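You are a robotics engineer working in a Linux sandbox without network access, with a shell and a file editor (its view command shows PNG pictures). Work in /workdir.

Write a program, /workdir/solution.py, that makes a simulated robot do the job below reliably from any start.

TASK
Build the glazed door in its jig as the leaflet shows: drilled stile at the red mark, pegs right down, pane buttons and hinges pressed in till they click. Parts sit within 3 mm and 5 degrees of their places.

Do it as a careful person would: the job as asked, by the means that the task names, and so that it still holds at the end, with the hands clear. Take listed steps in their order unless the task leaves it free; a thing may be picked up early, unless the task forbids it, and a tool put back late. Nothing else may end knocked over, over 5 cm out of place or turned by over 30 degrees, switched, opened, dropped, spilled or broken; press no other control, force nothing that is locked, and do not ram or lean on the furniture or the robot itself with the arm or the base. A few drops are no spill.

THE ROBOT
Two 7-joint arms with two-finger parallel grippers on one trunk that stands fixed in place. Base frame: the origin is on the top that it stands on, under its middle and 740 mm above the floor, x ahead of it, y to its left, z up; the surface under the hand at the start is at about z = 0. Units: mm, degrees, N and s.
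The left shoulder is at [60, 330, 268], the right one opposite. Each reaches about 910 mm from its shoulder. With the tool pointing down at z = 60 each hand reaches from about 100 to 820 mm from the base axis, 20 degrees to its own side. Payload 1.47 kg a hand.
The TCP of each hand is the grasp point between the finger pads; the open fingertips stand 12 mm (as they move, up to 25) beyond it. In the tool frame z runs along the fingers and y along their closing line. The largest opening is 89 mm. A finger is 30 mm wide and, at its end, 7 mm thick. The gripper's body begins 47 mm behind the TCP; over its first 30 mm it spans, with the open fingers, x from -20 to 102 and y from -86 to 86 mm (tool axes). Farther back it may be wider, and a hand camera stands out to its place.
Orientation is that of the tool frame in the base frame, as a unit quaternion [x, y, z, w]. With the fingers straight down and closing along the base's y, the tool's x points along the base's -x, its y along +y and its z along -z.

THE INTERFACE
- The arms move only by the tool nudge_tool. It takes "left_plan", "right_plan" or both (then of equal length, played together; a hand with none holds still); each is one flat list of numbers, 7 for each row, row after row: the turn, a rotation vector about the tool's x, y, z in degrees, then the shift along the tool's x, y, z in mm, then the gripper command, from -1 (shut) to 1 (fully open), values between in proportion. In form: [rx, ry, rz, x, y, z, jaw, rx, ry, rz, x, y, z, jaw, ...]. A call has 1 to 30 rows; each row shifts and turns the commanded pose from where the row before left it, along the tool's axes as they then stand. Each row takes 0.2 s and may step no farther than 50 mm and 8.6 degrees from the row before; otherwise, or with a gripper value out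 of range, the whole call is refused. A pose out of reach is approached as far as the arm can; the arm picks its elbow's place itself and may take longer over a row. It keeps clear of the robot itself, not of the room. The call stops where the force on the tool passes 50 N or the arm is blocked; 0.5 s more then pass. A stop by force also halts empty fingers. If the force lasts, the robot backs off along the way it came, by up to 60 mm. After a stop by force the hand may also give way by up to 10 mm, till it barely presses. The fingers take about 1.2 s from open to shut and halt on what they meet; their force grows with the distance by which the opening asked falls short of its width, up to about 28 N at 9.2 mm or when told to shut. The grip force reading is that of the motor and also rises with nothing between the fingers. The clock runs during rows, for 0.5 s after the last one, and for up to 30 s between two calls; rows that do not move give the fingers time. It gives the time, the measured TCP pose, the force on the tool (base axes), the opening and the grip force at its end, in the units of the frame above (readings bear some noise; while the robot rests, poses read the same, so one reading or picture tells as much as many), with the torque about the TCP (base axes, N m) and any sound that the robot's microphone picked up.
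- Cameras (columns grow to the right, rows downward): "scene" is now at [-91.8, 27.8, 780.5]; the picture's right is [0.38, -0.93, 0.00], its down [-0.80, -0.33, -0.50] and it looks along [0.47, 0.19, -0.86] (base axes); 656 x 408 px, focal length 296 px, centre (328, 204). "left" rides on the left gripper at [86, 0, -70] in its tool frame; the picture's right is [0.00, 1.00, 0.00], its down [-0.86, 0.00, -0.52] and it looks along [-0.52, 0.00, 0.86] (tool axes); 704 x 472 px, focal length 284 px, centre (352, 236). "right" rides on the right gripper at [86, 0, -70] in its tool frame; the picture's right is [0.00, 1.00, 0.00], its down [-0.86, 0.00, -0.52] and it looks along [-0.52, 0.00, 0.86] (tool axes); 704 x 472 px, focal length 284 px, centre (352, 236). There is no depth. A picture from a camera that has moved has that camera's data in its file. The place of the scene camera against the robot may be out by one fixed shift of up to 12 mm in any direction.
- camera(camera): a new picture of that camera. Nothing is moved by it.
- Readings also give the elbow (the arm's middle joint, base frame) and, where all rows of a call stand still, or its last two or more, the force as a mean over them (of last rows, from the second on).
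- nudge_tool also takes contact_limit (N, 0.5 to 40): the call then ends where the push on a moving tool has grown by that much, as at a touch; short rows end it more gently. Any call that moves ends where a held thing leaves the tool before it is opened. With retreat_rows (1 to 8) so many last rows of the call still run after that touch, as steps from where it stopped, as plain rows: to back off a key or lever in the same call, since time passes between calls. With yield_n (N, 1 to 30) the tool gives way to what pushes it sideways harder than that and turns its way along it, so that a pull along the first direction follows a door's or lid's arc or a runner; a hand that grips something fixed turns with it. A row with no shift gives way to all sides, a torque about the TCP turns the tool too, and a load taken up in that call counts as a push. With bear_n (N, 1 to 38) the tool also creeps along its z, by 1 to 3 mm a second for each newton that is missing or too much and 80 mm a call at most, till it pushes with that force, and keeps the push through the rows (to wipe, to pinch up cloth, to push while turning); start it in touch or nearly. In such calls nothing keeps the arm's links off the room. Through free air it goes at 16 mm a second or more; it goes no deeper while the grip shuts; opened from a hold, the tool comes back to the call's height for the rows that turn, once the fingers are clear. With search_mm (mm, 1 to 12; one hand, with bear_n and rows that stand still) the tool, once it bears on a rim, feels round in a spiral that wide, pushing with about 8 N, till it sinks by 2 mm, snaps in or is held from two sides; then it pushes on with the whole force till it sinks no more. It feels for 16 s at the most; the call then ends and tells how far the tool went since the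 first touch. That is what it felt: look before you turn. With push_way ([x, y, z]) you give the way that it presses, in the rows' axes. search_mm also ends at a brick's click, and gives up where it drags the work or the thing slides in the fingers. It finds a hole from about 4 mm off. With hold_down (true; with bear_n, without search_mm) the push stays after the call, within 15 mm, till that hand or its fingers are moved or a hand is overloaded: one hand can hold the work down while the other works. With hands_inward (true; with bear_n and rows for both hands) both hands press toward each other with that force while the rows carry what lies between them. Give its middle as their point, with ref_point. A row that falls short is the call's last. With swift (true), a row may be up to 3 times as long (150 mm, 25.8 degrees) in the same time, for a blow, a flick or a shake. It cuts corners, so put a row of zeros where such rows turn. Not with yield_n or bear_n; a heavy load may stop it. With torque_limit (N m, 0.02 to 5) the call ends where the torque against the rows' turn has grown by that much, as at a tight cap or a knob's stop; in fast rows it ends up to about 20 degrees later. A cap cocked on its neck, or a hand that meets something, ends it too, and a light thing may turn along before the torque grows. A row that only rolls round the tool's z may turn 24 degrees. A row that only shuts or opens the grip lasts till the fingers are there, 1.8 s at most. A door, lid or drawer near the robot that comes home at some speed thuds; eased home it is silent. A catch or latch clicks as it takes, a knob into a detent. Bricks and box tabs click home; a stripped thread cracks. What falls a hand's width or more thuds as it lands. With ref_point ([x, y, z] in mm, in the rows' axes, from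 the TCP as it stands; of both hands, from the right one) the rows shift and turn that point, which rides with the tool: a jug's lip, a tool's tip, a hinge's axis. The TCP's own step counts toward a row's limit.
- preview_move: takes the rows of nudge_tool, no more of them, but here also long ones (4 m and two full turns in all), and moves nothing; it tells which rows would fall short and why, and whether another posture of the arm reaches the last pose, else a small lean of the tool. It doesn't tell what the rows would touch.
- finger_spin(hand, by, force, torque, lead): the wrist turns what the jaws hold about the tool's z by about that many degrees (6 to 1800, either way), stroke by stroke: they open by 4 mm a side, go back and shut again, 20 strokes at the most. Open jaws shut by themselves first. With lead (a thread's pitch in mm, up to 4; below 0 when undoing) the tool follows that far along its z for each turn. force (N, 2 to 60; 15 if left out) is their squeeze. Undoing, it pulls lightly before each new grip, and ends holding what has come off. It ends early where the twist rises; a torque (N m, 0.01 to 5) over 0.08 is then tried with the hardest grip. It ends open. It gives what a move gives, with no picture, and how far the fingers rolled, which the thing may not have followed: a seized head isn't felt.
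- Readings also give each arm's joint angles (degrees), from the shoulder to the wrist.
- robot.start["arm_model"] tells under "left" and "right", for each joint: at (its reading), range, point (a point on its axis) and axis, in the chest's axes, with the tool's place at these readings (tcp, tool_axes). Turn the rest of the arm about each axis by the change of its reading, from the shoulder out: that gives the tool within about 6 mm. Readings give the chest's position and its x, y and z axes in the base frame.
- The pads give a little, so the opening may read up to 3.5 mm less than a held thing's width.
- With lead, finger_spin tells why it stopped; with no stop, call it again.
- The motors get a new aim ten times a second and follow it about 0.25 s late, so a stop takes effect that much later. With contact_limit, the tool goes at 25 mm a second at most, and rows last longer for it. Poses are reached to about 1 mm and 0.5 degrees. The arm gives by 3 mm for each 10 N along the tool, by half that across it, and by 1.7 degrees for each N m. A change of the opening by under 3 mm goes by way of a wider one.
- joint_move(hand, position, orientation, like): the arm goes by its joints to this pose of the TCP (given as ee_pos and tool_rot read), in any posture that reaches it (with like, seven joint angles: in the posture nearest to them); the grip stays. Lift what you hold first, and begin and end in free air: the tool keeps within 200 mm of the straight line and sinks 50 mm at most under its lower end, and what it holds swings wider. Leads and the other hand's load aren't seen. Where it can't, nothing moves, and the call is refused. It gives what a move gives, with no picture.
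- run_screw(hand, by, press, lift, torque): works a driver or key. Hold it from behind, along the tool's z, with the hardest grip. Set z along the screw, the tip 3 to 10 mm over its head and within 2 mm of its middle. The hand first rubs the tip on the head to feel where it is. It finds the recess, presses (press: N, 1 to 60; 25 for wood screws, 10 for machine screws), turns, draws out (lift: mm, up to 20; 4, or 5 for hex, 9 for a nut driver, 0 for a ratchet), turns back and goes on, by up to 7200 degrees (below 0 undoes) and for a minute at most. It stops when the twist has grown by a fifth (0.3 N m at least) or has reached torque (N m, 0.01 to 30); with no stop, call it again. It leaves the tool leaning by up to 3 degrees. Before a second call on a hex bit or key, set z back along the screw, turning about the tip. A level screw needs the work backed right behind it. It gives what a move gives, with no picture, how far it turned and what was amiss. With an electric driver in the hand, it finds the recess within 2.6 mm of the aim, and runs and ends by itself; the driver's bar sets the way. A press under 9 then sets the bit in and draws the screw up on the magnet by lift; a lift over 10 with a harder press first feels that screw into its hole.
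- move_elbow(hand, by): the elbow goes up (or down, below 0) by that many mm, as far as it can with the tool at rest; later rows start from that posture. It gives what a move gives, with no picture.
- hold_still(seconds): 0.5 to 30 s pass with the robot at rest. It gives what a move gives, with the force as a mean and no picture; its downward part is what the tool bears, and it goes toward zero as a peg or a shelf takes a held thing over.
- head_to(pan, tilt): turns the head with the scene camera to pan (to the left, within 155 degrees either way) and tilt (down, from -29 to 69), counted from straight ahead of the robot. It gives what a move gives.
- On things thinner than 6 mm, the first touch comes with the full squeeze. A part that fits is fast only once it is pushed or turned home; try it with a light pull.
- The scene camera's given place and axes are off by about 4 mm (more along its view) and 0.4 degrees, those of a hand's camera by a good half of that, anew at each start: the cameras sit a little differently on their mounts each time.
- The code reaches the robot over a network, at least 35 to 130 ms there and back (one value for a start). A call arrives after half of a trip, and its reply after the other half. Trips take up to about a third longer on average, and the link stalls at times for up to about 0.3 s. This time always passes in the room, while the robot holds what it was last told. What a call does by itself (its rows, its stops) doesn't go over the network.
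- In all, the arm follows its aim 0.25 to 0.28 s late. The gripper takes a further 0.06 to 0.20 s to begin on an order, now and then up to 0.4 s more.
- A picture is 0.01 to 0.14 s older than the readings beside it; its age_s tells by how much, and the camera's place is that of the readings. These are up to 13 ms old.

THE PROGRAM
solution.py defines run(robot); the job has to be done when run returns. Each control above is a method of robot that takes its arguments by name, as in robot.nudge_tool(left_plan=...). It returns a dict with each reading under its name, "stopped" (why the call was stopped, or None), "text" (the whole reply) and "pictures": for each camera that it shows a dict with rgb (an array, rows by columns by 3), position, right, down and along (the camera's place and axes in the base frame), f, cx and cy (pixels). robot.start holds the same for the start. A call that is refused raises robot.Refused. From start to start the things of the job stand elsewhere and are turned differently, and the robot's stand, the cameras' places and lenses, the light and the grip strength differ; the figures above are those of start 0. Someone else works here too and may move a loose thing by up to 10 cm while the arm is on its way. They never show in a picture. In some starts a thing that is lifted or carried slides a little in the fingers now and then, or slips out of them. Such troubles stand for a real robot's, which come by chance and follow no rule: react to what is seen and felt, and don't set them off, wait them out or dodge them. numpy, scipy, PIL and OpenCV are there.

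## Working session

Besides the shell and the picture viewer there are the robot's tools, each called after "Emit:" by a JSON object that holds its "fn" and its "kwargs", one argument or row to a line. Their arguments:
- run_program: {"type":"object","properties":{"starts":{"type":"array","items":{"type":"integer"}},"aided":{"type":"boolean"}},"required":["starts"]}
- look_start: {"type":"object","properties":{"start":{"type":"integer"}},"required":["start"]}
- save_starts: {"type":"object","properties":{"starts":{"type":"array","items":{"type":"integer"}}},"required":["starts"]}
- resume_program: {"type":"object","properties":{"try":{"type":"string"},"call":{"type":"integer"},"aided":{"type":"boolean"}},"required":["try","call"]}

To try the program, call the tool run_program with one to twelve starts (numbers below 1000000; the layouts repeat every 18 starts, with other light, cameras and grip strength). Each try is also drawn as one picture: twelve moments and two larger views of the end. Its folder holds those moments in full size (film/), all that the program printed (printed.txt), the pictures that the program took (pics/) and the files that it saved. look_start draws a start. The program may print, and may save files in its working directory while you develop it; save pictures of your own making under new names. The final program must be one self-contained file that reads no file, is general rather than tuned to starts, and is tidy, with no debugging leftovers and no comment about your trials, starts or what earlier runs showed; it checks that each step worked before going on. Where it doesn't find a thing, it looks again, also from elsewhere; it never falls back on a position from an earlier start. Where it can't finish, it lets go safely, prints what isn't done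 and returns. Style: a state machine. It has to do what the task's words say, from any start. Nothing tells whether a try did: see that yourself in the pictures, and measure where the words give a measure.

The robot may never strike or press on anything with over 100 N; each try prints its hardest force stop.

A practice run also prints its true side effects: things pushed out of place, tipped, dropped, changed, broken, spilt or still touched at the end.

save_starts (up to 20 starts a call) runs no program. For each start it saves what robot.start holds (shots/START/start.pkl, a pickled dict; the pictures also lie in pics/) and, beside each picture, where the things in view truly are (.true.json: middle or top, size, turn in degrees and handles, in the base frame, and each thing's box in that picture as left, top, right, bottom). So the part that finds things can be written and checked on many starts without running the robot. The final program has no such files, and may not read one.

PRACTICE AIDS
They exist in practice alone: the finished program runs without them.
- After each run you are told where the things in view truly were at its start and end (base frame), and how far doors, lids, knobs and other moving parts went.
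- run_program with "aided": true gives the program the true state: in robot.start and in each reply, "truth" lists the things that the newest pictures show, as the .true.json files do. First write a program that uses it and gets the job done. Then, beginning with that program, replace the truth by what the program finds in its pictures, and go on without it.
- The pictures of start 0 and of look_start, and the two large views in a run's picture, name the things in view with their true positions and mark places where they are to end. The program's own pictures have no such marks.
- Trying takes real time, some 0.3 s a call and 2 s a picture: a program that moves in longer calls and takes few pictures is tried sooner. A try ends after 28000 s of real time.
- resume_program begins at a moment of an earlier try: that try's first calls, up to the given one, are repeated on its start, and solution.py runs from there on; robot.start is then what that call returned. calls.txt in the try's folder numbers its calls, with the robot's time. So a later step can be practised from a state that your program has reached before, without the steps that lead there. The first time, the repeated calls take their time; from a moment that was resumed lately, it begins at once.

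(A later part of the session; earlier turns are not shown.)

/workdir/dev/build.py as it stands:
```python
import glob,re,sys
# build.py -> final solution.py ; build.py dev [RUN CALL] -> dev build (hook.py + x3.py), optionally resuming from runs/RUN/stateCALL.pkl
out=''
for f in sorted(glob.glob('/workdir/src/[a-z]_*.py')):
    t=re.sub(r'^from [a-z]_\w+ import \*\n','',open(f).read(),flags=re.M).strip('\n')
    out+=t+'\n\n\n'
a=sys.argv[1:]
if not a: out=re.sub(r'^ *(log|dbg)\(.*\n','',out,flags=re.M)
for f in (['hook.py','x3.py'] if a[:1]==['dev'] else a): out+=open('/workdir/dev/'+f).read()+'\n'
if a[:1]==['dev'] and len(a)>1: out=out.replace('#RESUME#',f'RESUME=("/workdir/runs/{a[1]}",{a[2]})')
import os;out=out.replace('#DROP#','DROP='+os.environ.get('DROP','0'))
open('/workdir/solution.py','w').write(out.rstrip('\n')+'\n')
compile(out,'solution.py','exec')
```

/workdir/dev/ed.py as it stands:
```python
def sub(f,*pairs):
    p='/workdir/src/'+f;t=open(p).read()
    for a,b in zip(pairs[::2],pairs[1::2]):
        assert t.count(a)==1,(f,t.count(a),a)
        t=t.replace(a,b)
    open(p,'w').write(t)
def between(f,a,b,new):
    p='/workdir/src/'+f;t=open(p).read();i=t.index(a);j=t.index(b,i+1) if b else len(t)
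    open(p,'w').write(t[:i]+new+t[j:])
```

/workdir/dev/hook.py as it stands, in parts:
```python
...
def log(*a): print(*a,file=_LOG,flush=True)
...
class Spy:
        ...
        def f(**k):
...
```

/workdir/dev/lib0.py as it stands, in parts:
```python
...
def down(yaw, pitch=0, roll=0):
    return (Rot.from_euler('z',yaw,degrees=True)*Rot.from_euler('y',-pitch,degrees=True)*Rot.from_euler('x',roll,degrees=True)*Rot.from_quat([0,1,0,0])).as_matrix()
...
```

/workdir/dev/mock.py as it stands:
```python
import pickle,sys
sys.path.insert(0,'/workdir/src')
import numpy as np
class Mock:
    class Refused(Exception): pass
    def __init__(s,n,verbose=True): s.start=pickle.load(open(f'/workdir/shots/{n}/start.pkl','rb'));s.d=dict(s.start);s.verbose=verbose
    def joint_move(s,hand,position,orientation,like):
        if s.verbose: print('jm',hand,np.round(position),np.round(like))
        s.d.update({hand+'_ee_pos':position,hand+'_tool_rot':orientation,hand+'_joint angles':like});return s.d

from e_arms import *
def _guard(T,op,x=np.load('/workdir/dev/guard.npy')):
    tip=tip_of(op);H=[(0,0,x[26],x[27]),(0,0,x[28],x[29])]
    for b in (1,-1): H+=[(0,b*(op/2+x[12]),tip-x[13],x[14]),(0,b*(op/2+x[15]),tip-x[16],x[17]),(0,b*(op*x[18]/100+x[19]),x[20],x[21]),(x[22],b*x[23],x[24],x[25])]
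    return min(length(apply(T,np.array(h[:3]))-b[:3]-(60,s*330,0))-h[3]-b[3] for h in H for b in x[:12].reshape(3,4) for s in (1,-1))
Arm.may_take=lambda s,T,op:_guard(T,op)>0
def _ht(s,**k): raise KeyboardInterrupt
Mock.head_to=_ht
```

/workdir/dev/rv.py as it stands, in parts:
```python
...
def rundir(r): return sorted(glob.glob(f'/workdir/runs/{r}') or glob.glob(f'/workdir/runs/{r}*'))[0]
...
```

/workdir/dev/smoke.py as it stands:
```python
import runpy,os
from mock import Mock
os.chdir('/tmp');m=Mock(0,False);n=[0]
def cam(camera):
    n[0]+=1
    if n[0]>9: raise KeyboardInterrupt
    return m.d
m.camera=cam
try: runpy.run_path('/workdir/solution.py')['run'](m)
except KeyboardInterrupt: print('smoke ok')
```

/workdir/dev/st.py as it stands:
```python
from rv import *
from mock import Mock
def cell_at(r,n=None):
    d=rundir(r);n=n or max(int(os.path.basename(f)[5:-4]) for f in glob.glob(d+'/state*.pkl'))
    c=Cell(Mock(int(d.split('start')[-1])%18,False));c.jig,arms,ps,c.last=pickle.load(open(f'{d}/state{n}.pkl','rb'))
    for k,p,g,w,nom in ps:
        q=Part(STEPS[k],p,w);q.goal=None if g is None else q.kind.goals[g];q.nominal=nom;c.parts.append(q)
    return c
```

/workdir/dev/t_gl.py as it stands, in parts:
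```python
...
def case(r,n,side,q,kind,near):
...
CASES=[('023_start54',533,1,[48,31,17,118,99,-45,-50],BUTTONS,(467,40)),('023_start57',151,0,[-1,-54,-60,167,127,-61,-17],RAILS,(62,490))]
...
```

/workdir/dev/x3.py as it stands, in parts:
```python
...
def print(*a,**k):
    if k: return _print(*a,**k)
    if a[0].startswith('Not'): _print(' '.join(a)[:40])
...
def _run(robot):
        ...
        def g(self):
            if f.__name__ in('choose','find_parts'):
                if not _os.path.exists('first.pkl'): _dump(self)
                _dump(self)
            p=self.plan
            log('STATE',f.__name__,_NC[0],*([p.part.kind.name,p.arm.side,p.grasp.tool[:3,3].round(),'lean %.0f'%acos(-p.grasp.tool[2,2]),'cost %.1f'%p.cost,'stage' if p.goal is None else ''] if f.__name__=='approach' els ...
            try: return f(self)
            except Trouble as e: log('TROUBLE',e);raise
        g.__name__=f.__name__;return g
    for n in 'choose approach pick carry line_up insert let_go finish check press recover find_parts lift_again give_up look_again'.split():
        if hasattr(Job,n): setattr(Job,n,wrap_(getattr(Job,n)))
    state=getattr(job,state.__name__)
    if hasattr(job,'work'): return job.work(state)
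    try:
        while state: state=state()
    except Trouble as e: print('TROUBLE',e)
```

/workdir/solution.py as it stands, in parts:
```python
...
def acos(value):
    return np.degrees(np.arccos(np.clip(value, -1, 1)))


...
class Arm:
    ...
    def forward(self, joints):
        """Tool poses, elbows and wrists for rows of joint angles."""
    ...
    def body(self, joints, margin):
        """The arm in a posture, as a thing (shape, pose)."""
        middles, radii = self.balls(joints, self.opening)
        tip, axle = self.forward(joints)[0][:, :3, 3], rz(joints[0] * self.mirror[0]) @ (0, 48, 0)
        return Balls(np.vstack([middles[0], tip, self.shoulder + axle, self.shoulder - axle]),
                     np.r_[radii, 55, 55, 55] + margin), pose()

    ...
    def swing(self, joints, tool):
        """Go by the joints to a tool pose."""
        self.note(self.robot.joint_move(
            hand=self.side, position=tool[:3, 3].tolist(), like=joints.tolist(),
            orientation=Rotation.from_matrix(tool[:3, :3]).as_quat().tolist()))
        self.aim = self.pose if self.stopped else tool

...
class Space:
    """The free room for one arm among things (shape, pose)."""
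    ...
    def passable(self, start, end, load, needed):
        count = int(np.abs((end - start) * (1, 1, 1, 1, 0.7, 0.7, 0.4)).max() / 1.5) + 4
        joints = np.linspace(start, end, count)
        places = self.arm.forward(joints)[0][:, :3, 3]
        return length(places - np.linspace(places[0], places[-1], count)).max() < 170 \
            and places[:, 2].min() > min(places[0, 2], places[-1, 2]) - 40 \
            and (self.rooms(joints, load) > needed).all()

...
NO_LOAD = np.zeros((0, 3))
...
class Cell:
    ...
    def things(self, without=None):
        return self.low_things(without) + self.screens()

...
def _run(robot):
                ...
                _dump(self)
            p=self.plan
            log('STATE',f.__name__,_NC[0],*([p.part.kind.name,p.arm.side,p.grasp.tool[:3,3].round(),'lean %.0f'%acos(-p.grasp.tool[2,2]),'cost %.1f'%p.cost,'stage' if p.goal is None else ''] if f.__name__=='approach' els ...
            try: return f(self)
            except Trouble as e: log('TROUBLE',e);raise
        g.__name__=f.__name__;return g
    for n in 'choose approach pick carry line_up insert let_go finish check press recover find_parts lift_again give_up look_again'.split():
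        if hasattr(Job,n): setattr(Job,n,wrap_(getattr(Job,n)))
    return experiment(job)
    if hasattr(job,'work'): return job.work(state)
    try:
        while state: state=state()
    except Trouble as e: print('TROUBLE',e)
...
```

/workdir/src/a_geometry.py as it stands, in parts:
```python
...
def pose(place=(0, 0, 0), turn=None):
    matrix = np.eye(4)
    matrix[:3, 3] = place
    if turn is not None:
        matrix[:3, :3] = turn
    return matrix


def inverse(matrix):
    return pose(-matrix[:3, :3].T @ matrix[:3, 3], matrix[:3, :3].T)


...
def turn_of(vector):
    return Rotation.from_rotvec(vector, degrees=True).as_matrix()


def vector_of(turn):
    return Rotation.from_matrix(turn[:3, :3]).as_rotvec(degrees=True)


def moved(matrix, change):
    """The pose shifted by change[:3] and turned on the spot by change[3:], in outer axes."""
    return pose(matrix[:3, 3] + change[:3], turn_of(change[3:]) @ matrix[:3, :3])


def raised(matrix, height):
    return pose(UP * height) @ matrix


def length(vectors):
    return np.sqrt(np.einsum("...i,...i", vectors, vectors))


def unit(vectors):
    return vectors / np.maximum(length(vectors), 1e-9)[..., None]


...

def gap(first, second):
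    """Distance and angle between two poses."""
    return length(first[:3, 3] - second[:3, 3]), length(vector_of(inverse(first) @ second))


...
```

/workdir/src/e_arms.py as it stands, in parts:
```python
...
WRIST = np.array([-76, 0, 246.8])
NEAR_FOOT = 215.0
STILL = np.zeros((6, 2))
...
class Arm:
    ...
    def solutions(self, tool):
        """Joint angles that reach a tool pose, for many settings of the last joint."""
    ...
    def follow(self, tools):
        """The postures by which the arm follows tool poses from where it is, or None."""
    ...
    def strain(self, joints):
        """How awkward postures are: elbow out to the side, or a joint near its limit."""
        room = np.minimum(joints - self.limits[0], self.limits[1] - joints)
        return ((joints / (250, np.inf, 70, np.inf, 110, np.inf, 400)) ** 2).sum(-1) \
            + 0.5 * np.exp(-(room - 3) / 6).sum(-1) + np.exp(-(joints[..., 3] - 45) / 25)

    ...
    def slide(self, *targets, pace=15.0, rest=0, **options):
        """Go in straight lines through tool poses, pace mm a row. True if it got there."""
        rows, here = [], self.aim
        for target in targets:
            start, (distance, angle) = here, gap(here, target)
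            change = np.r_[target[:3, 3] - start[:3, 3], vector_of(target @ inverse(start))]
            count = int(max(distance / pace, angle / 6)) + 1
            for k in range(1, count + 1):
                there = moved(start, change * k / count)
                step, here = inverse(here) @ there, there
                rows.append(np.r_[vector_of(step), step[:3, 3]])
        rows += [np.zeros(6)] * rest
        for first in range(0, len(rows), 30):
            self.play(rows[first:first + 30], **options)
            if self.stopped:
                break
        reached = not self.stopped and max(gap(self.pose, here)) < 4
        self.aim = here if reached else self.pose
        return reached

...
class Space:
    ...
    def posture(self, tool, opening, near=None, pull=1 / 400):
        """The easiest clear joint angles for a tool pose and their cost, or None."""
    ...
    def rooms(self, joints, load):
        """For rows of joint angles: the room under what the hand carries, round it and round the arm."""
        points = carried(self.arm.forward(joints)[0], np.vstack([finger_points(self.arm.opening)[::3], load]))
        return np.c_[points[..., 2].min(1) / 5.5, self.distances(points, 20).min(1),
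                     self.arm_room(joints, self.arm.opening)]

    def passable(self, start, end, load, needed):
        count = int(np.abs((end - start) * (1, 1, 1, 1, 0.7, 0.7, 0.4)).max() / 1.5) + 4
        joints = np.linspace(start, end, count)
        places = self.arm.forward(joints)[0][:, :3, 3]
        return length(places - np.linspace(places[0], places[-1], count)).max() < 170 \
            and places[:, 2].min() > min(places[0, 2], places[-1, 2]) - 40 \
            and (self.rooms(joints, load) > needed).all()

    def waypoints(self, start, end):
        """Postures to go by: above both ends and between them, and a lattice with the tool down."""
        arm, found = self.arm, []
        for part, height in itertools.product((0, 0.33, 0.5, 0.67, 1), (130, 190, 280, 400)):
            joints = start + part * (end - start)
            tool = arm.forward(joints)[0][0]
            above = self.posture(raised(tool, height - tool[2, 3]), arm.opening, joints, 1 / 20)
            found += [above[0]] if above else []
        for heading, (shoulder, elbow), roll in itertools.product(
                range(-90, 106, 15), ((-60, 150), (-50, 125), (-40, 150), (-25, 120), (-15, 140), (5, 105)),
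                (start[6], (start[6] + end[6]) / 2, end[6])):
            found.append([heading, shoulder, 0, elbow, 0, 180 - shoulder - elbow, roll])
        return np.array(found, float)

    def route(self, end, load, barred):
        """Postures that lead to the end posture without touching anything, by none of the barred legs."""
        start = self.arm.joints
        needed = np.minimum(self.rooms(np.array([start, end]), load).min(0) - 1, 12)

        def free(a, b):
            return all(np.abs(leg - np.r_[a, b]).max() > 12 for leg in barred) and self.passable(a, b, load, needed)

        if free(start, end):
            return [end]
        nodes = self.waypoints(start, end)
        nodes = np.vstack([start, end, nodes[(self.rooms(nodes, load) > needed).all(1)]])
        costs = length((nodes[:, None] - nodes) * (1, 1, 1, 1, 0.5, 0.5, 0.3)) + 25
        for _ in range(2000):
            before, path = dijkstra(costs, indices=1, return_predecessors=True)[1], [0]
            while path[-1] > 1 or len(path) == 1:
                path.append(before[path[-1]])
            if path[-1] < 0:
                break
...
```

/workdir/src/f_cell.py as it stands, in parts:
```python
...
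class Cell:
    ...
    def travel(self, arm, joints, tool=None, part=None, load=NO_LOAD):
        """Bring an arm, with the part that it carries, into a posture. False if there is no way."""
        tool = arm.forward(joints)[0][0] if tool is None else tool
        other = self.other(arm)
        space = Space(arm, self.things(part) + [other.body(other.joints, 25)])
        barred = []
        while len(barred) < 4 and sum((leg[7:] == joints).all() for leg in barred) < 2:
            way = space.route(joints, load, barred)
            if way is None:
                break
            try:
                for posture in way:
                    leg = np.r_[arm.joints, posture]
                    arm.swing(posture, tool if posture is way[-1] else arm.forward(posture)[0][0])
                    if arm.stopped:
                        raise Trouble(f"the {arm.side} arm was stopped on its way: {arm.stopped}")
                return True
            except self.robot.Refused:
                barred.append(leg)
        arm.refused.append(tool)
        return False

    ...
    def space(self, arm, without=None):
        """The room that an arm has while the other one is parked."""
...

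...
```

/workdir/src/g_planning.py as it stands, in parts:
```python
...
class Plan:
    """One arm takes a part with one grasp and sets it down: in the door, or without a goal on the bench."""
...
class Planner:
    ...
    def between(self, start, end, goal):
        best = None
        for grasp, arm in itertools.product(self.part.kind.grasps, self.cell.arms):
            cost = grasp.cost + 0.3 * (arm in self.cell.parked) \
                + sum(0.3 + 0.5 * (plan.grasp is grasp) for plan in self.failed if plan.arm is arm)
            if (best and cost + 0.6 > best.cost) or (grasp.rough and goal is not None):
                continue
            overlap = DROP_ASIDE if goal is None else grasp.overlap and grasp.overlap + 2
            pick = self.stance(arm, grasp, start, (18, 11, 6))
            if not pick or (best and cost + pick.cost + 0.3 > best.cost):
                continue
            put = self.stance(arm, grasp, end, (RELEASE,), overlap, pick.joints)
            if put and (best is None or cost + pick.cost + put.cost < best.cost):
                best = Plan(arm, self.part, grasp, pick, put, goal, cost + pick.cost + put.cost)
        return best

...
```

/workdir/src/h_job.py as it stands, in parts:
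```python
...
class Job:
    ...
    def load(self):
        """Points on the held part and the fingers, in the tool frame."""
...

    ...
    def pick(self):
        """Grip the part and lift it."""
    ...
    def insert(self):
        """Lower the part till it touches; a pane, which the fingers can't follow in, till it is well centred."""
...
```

```bash
cd /workdir; cat > dev/x5.py <<'EOF'
def experiment(job):
    c=job.cell;L,R=c.arms;robot=c.robot;R.asked=2.6;rng=np.random.default_rng(0);out=[]
    sp=Space(R,c.things()+[L.body(L.joints,25)])
    while len(out)<260:
        a=R.joints.copy();b=a+rng.normal(size=7)*(15,15,15,20,40,30,40)*rng.uniform(.3,1.3)
        if not((b>R.limits[0]+8)&(b<R.limits[1]-8)).all() or abs(b[2])>60: continue
        T=R.forward(b)[0][0]
        if not(170<T[2,3]<400 and 300<T[0,3]<560 and -400<T[1,3]<100 and acos(-T[2,2])<60) or not sp.passable(a,b,NO_LOAD,np.array([8,8,5])): continue
        try: R.swing(b,T);out.append((1,a,b,R.joints.copy(),R.opening))
        except robot.Refused: out.append((0,a,b,a,R.opening))
    _pk.dump(out,open('jm.pkl','wb'))
EOF
cat > dev/xb.sh <<'EOF'
# xb.sh RUN STATECALL : dev build that resumes and runs experiment(job) of x5.py
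python3 /workdir/dev/build.py dev $1 $2 && python3 - <<'E'
t=open('/workdir/solution.py').read()
t=t.replace("    state=getattr(job,state.__name__)\n","    return experiment(job)\n")+open('/workdir/dev/x5.py').read()
open('/workdir/solution.py','w').write(t)
E
EOF
sh dev/xb.sh 023_start54 546
```

```text
(no output)
```

Emit:
{"fn": "resume_program", "kwargs": {
  "try": "023_start54",
  "call": 562
}}

```text
start 54: the program ran to its end; ended at 1082 s after 261 calls; force stops 0; side effects: door button2 is still touched; picture: runs/025_start54/film.png
truly, at the start (base frame, mm): drilled hinge stile middle [296.0, 327.0, 9.0], turned -177.0 degrees; plain stile middle [363.0, 404.0, 9.0], turned 0.0 degrees; door rail middle [133.0, 468.0, 9.0], turned -180.0 degrees; door rail middle [222.0, 564.0, 9.0], turned 7.0 degrees; long glazing bar middle [505.0, -135.0, 9.0], turned -178.0 degrees; short glazing bar middle [593.0, -226.0, 9.0], turned 7.0 degrees; corner peg middle [490.0, 257.0, 21.0], turned -90.0 degrees; frosted pane middle [244.0, -144.0, 16.0], turned -94.0 degrees; corner peg middle [490.0, 215.0, 21.0], turned -90.0 degrees; frosted pane middle [241.0, -271.0, 16.0], turned -90.0 degrees; corner peg middle [490.0, 173.0, 21.0], turned -90.0 degrees; frosted pane middle [323.0, -132.0, 16.0], turned -92.0 degrees; corner peg middle [490.0, 131.0, 21.0], turned -90.0 degrees; frosted pane middle [317.0, -264.0, 16.0], turned -87.0 degrees; pane button middle [490.0, 89.0, 17.0], turned -90.0 degrees; pane button middle [467.0, 48.0, 10.0], turned 4.0 degrees
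truly, at the end (base frame, mm): drilled hinge stile middle [407.0, 110.0, 21.0], turned -90.0 degrees; plain stile middle [253.0, 110.0, 21.0], turned 90.0 degrees; door rail middle [330.0, 227.0, 21.0], turned 0.0 degrees; door rail middle [330.0, -7.0, 21.0], turned 180.0 degrees; long glazing bar middle [330.0, 111.0, 21.0], turned 90.0 degrees; short glazing bar middle [330.0, 110.0, 21.0], turned 0.0 degrees; corner peg middle [250.0, 230.0, 29.0], turned -56.0 degrees; frosted pane middle [362.0, 58.0, 27.0], turned -90.0 degrees; corner peg middle [410.0, 230.0, 29.0], turned -55.0 degrees; frosted pane middle [298.0, 59.0, 27.0], turned -91.0 degrees; corner peg middle [250.0, -10.0, 29.0], turned -101.0 degrees; frosted pane middle [362.0, 162.0, 27.0], turned -90.0 degrees; corner peg middle [410.0, -10.0, 29.0], turned -101.0 degrees; frosted pane middle [299.0, 162.0, 27.0], turned -90.0 degrees; pane button middle [362.0, 217.0, 33.0], turned -43.0 degrees; pane button middle [436.0, -116.0, 10.0], turned -35.0 degrees
```

```bash
cd /workdir/dev; cat > /tmp/t.py <<'EOF'
import sys;sys.path.insert(0,'/workdir/dev')
from st import *
c=cell_at('023_start57');R=c.arms[1];F=[]
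D=pickle.load(open(rundir('025')+'/jm.pkl','rb'))
print(len(D),sum(d[0] for d in D),min(d[4] for d in D),np.percentile([np.abs(d[2]-d[3]).max() for d in D if d[0]],[50,90,100]))
for ok,a,b,e,w in D:
    T=R.forward(np.linspace(a,b,30))[0];z=T[:,:3,2];t=acos(-z[:,2]);g=T[:,2,:3];v=vector_of(T[-1]@inverse(T[0]));p=T[:,:3,3]
    sl=max(gap(pose(turn=turn_of(v*k/29)@T[0,:3,:3]),pose(turn=T[k,:3,:3]))[1] for k in range(30))
    F.append(dict(ok=ok,slerp=sl,zdev=acos((z*unit(np.linspace(z[0],z[-1],30))).sum(1)).max(),gdev=acos((g*unit(np.linspace(g[0],g[-1],30))).sum(1)).max(),gmax=acos(g@g[0]).max(),turn=length(v),tilt=t.max(),bow=length(p-np.linspace(p[0],p[-1],30)).max(),dist=length(p[0]-p[-1]),sink=min(p[0,2],p[-1,2])-p[:,2].min(),dq=np.abs(a-b).max(),**{f'd{k+1}':abs(a-b)[k] for k in range(7)},**{f'b{k+1}':abs(b[k]) for k in range(7)},mq6=-b[5]))
ok=np.array([f['ok'] for f in F])
for k in list(F[0])[1:]:
    x=np.array([f[k] for f in F]);e,th=min(((((x<th)!=ok).sum(),th) for th in x));print(k,e,round(th,1),end='; ')
EOF
OMP_NUM_THREADS=1 python3 /tmp/t.py
```

```text
260 255 12.9 [ 1.   4.4 14.7]
slerp 5 10.3; zdev 5 11.1; gdev 4 21.5; gmax 5 79.8; turn 6 105.3; tilt 4 60.7; bow 4 62.9; dist 6 396.1; sink 6 19.4; dq 5 95.0; d1 6 42.2; d2 6 24.1; d3 6 43.6; d4 6 45.7; d5 4 95.0; d6 6 57.4; d7 6 110.3; b1 6 87.2; b2 6 90.0; b3 6 59.5; b4 6 172.6; b5 6 166.7; b6 6 110.2; b7 6 167.0; mq6 6 86.3; 
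```

```bash
cd /workdir/dev; cat >> /tmp/t.py <<'EOF'
print()
for (ok,a,b,e,w),f in sorted(zip(D,F),key=lambda x:(x[0][0],-x[1]['zdev']))[:12]: print(ok,a.round().astype(int).tolist(),b.round().astype(int).tolist(),[int(f[k]) for k in 'slerp zdev gdev tilt bow dist sink'.split()])
EOF
OMP_NUM_THREADS=1 python3 /tmp/t.py | tail -12 | tr -d ,
```

```text
0 [17 -42 14 138 167 -43 160] [19 -18 -2 147 72 -17 138] [10 11 21 60 62 228 0]
0 [51 25 15 121 72 -42 -58] [41 6 -5 127 90 8 -59] [4 6 4 56 24 139 9]
0 [26 -34 3 166 64 -1 -66] [48 -43 2 167 108 -15 -43] [3 2 6 53 14 73 0]
0 [26 -34 3 166 64 -1 -66] [31 -17 5 139 103 -16 -27] [1 2 8 56 17 120 0]
0 [39 -12 0 130 144 -23 26] [36 3 6 128 111 -17 2] [1 1 4 45 9 85 0]
1 [17 -11 -28 135 58 41 61] [54 1 -6 118 -6 57 68] [7 16 5 48 43 396 0]
1 [35 -18 8 142 19 44 3] [26 -34 4 166 68 -1 -69] [11 11 10 48 48 203 0]
1 [-33 -52 34 168 72 28 152] [-37 -38 34 148 9 61 151] [4 8 4 44 42 48 7]
1 [26 -1 13 126 151 -13 80] [64 -5 0 134 138 -66 79] [4 7 2 42 34 195 12]
1 [10 -70 -7 165 26 50 151] [24 -78 -15 160 -51 60 121] [4 7 9 50 29 171 4]
1 [40 -43 0 168 -41 34 66] [12 -45 -2 163 21 28 43] [4 6 0 36 13 132 0]
1 [50 16 -9 122 110 -31 -59] [44 -5 -6 121 157 -61 -24] [3 6 9 43 29 206 0]
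```

```bash
cd /workdir/dev; sed -n '/^def moved/,/^$/p' ../src/a_geometry.py; python3 - <<'EOF'
from ed import *
between('e_arms.py','    def passable(self','',
'''    def passable(self, start, end, load, needed):
        count = int(np.abs((end - start) * (1, 1, 1, 1, 0.7, 0.7, 0.4)).max() / 1.5) + 4
        return (self.rooms(np.linspace(start, end, count), load) > needed).all()

    def waypoints(self, start, end):
        """Postures to go by: above both ends and between them, and a lattice with the tool down."""
        arm, found = self.arm, []
        first, last = arm.forward([start, end])[0]
        for part, height in itertools.product((0, 0.33, 0.5, 0.67, 1), (130, 190, 280, 400)):
            joints = start + part * (end - start)
            tool, straight = arm.forward(joints)[0][0], partway(first, last, part)
            above = self.posture(raised(tool, height - tool[2, 3]), arm.opening, joints, 1 / 20)
            found += [above[0]] if above else []
            others = arm.solutions(raised(straight, height - straight[2, 3]))
            others = others[arm.strain(others) < arm.strain(np.array([start, end])).max() + 0.5]
            while len(others):
                found.append(others[arm.strain(others).argmin()])
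                others = others[np.abs(others - found[-1]).max(1) > 28]
        for heading, (shoulder, elbow), roll in itertools.product(
                range(-90, 106, 15), ((-60, 150), (-50, 125), (-40, 150), (-25, 120), (-15, 140), (5, 105)),
                (start[6], (start[6] + end[6]) / 2, end[6])):
            found.append([heading, shoulder, 0, elbow, 0, 180 - shoulder - elbow, roll])
        found = np.array(found, float)
        return found[(np.abs(found[:, 5] - WRIST_LOCK) > 20) | (np.abs(found[:, 4]) < 25)]

    def legs(self, nodes, sway):
        """The costs of going from each posture to each other; 0 where the tool would stray or sway too far."""
        ends, direct = self.arm.forward(nodes)[0], np.ones((len(nodes),) * 2, bool)
        for part in (0.5, 0.28):
            a, b = np.nonzero(direct)
            tools = self.arm.forward(nodes[a] + part * (nodes[b] - nodes[a]))[0]
            straight = ends[a] + part * (ends[b] - ends[a])
            direct[a, b] = (length((tools - straight)[:, :3, 3]) < 165) \\
                & (tools[:, 2, 3] > np.minimum(ends[a, 2, 3], ends[b, 2, 3]) - 38) \\
                & (acos((tools[:, :3, 2] * unit(straight[:, :3, 2])).sum(1)) < sway)
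        return (direct & direct.T) * (length((nodes[:, None] - nodes) * (1, 1, 1, 1, 0.5, 0.5, 0.3)) + 25)

    def route(self, end, load, barred):
        """Postures that lead to the end posture without touching anything, by none of the barred legs."""
        ends = np.array([self.arm.joints, end])
        needed = np.minimum(self.rooms(ends, load).min(0) - 1, 12)
        for detour in (False, True):
            nodes = np.vstack([ends, self.waypoints(*ends)]) if detour else ends
            nodes = nodes[(self.rooms(nodes, load) > needed).all(1)]
            costs = self.legs(nodes, LOAD_SWAY if len(load) else 180)
            for leg in barred:
                costs[np.ix_(*(np.abs(nodes - posture).max(1) < 12 for posture in leg[::-1]))] = 0
            for _ in range(2000):
                before, path = dijkstra(costs, indices=1, return_predecessors=True)[1], [0]
                while path[-1] > 1 or len(path) == 1:
                    path.append(before[path[-1]])
                if path[-1] < 0:
                    break
                blocked = next((leg for leg in zip(path, path[1:])
                                if not self.passable(*nodes[list(leg)], load, needed)), None)
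                if blocked is None:
                    return list(nodes[path[1:]])
                costs[blocked] = costs[blocked[::-1]] = 0
        return None
''')
sub('e_arms.py','NEAR_FOOT = 215.0','WRIST_LOCK, LOAD_SWAY, NEAR_FOOT = -10.0, 8.0, 215.0',
'''            change = np.r_[target[:3, 3] - start[:3, 3], vector_of(target @ inverse(start))]
''','','there = moved(start, change * k / count)','there = partway(start, target, k / count)')
sub('a_geometry.py','def gap(','''def partway(start, end, part):
    return moved(start, part * np.r_[end[:3, 3] - start[:3, 3], vector_of(end @ inverse(start))])


def gap(''')
sub('f_cell.py','while len(barred) < 4 and sum((leg[7:] == joints).all() for leg in barred) < 2:','while len(barred) < 10 and sum((leg[1] == joints).all() for leg in barred) < 2 + bool(part):',
'leg = np.r_[arm.joints, posture]','leg = arm.joints, posture')
EOF
cat > /tmp/t.py <<'EOF'
import sys;sys.path.insert(0,'/workdir/dev')
from t_gl import *
import time
for (r,n,*a),n in zip(CASES,(546,151)):
    c,arm,p,held,load,ter,put,g=case(r,n,*a);arm.joints=arm.follow([raised(arm.aim,15),raised(arm.aim,30)])[-1]
    for ld in (load[::3],NO_LOAD):
        t=time.time();w=c.space(arm,p).route(put.joints,ld,[]);print('%.1fs'%(time.time()-t),len(c.space(arm,p).waypoints(arm.joints,put.joints)))
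        for q in w or []: T=arm.forward(q)[0][0];print('  ',q.round(),T[:3,3].round(),acos(-T[2,2]).round())
EOF
OMP_NUM_THREADS=1 python3 /tmp/t.py
```

```text
def moved(matrix, change):
    """The pose shifted by change[:3] and turned on the spot by change[3:], in outer axes."""
    return pose(matrix[:3, 3] + change[:3], turn_of(change[3:]) @ matrix[:3, :3])

0.2s 361
0.0s 361
   [67. 29. -1. 96.  1. 53. 48.] [305. 212. 118.] 1.0
0.2s 459
0.2s 459
   [ 34. -45. -46. 145. 100. -43. -12.] [382. 605. 280.] 49.0
   [ 31. -16. -13. 142.  34.  13.  42.] [544. 174. 280.] 44.0
   [ 59.   6.   1. 132.   0.  42.  60.] [278. -57. 102.] 0.0
```

```bash
cd /workdir/dev; sed -i 's/-10.0, 8.0, 215.0/-10.0, 14.0, 215.0/' ../src/e_arms.py; sed -i 's/(load\[::3\],NO_LOAD)/(load[::3],)/' /tmp/t.py; OMP_NUM_THREADS=1 python3 /tmp/t.py; cat > /tmp/t2.py <<'EOF'
import sys;sys.path.insert(0,'/workdir/dev')
from t_gl import *
c,arm,p,held,load,ter,put,g=case(CASES[0][0],546,*CASES[0][2:])
for h in (130,280):
    q=arm.solutions(raised(arm.aim,h-arm.aim[2,3]));q=q[arm.strain(q)<4];print(np.c_[q,arm.strain(q)*10][::4].round().astype(int).tolist())
EOF
python3 /tmp/t2.py | tr -d ,
```

```text
0.3s 361
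   [ 65.  24.  -2. 108.  42.  11.   9.] [388. 266. 190.] 41.0
   [67. 29. -1. 96.  1. 53. 48.] [305. 212. 118.] 1.0
0.4s 459
   [ 38. -41. -60. 162.  65. -39.  21.] [382. 605. 190.] 49.0
   [ 74. -32. -79. 158.  30. -32.  39.] [535. 423. 190.] 54.0
   [ 21. -22.  -5. 129.  20.  32.  57.] [544. 174. 400.] 44.0
   [ 59.   6.   1. 132.   0.  42.  60.] [278. -57. 102.] 0.0
[[111 56 -84 112 -129 -33 -168 35] [109 51 -78 110 -143 -29 -156 34] [108 47 -72 108 -156 -27 -144 35] [105 43 -66 107 -169 -27 -132 39] [98 36 -49 108 159 -27 -102 29] [93 33 -40 109 146 -29 -90 24] [85 29 -28 111 133 -32 -78 18] [69 26 -7 114 118 -38 -66 13] [133 107 -95 133 96 64 3 31] [-27 88 99 136 -122 107 102 33] [-29 39 85 133 -97 65 114 24] [133 69 -83 134 74 30 6 22] [130 52 -78 137 54 15 18 18] [128 45 -76 139 37 10 30 16] [127 40 -77 140 22 8 42 15] [126 36 -78 141 6 7 54 15] [125 33 -79 141 -10 7 66 16] [123 29 -79 140 -25 8 78 16] [120 24 -77 138 -41 11 90 16] [111 16 -68 136 -58 17 102 15] [-13 15 62 133 -83 41 114 15] [-47 -107 85 133 96 64 3 25] [154 -94 -79 137 -126 112 99 31] [150 -59 -88 134 -106 83 111 30] [-48 -63 99 135 68 24 9 25] [-51 -50 103 137 50 14 21 24] [-52 -44 104 139 33 10 33 24] [-53 -39 103 140 18 8 45 23] [-54 -36 102 141 2 7 57 22] [-56 -32 101 141 -14 7 69 22] [-58 -28 102 140 -29 9 81 23] [-62 -23 104 138 -45 12 93 25] [-76 -13 119 135 -63 20 105 34]]
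[[104 26 -62 94 169 -46 -123 38] [93 20 -44 95 154 -48 -111 27] [69 16 -11 97 139 -52 -99 19] [26 19 41 100 121 -61 -87 17] [-26 74 117 126 -102 110 96 37] [136 68 -106 128 56 48 9 29] [142 52 -105 130 38 37 21 27] [146 42 -106 132 20 31 33 27] [151 33 -109 132 4 30 45 29] [157 25 -114 132 -13 30 57 32] [-69 16 124 127 -63 53 90 36] [-69 -52 82 97 -139 -52 -165 35] [170 -101 -52 129 -128 137 84 29] [154 -74 -63 126 -102 110 96 22] [-44 -68 74 128 56 48 9 14] [-38 -52 75 130 38 37 21 13] [-34 -42 74 132 20 31 33 12] [-29 -33 71 132 4 30 45 11] [-23 -25 66 132 -13 30 57 10] [-10 -17 55 131 -30 34 69 7] [40 -9 8 129 -47 41 81 3] [123 -24 -65 127 -69 60 93 16]]
```

```bash
cd /workdir/dev; python3 - <<'EOF'
from ed import *
sub('g_planning.py','''            if put and (best is None or cost + pick.cost + put.cost < best.cost):
                best = Plan(arm, self.part, grasp, pick, put, goal, cost + pick.cost + put.cost)
''','''            if put:
                wrist_flips = (pick.joints[5] < WRIST_LOCK) != (put.joints[5] < WRIST_LOCK)
                cost += pick.cost + put.cost + 2 * wrist_flips
                if best is None or cost < best.cost:
                    best = Plan(arm, self.part, grasp, pick, put, goal, cost)
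''')
EOF
cd ..; python3 dev/build.py dev && OMP_NUM_THREADS=1 python3 dev/smoke.py 2>&1 | tail -3; cat > dev/tl.sh <<'EOF'
for d in /workdir/runs/$1_*; do echo "${d##*start} n=$(grep -c PLACED $d/log.txt) snap=$(grep -c -i 'snap' $d/log.txt) ref=$(grep -c REFUSED $d/log.txt) ng=$(grep -c NOGLIDE $d/log.txt) la=$(grep -c lift_again $d/log.txt) $(awk '/^STATE approach/{p=$4" "$5} /^TROUBLE/{print p": "$0}' $d/log.txt | sed -E 's/ (left|right):/:/; s/TROUBLE (the )?//; s/: .*arm was stopped on its way.*(left the tool|leaves).*/: SLIP/; s/: [a-z ]* (isn.t|doesn.t)/: \1/' | cut -c1-${2:-44} | uniq -c | sed 's/^ *1 //; s/^ *//' | tr '\n' ';')"; done
EOF
grep -h "was stopped" runs/023*/log.txt | cut -c40-160 | sed 's/row [0-9]*//' | sort | uniq -c
```

```text
smoke ok
      5  way: stopped in  (left hand): the held thing left the tool; the commanded pose is now the measured one
      4 s way: stopped in  (right hand): the held thing left the tool; the commanded pose is now the measured one
```

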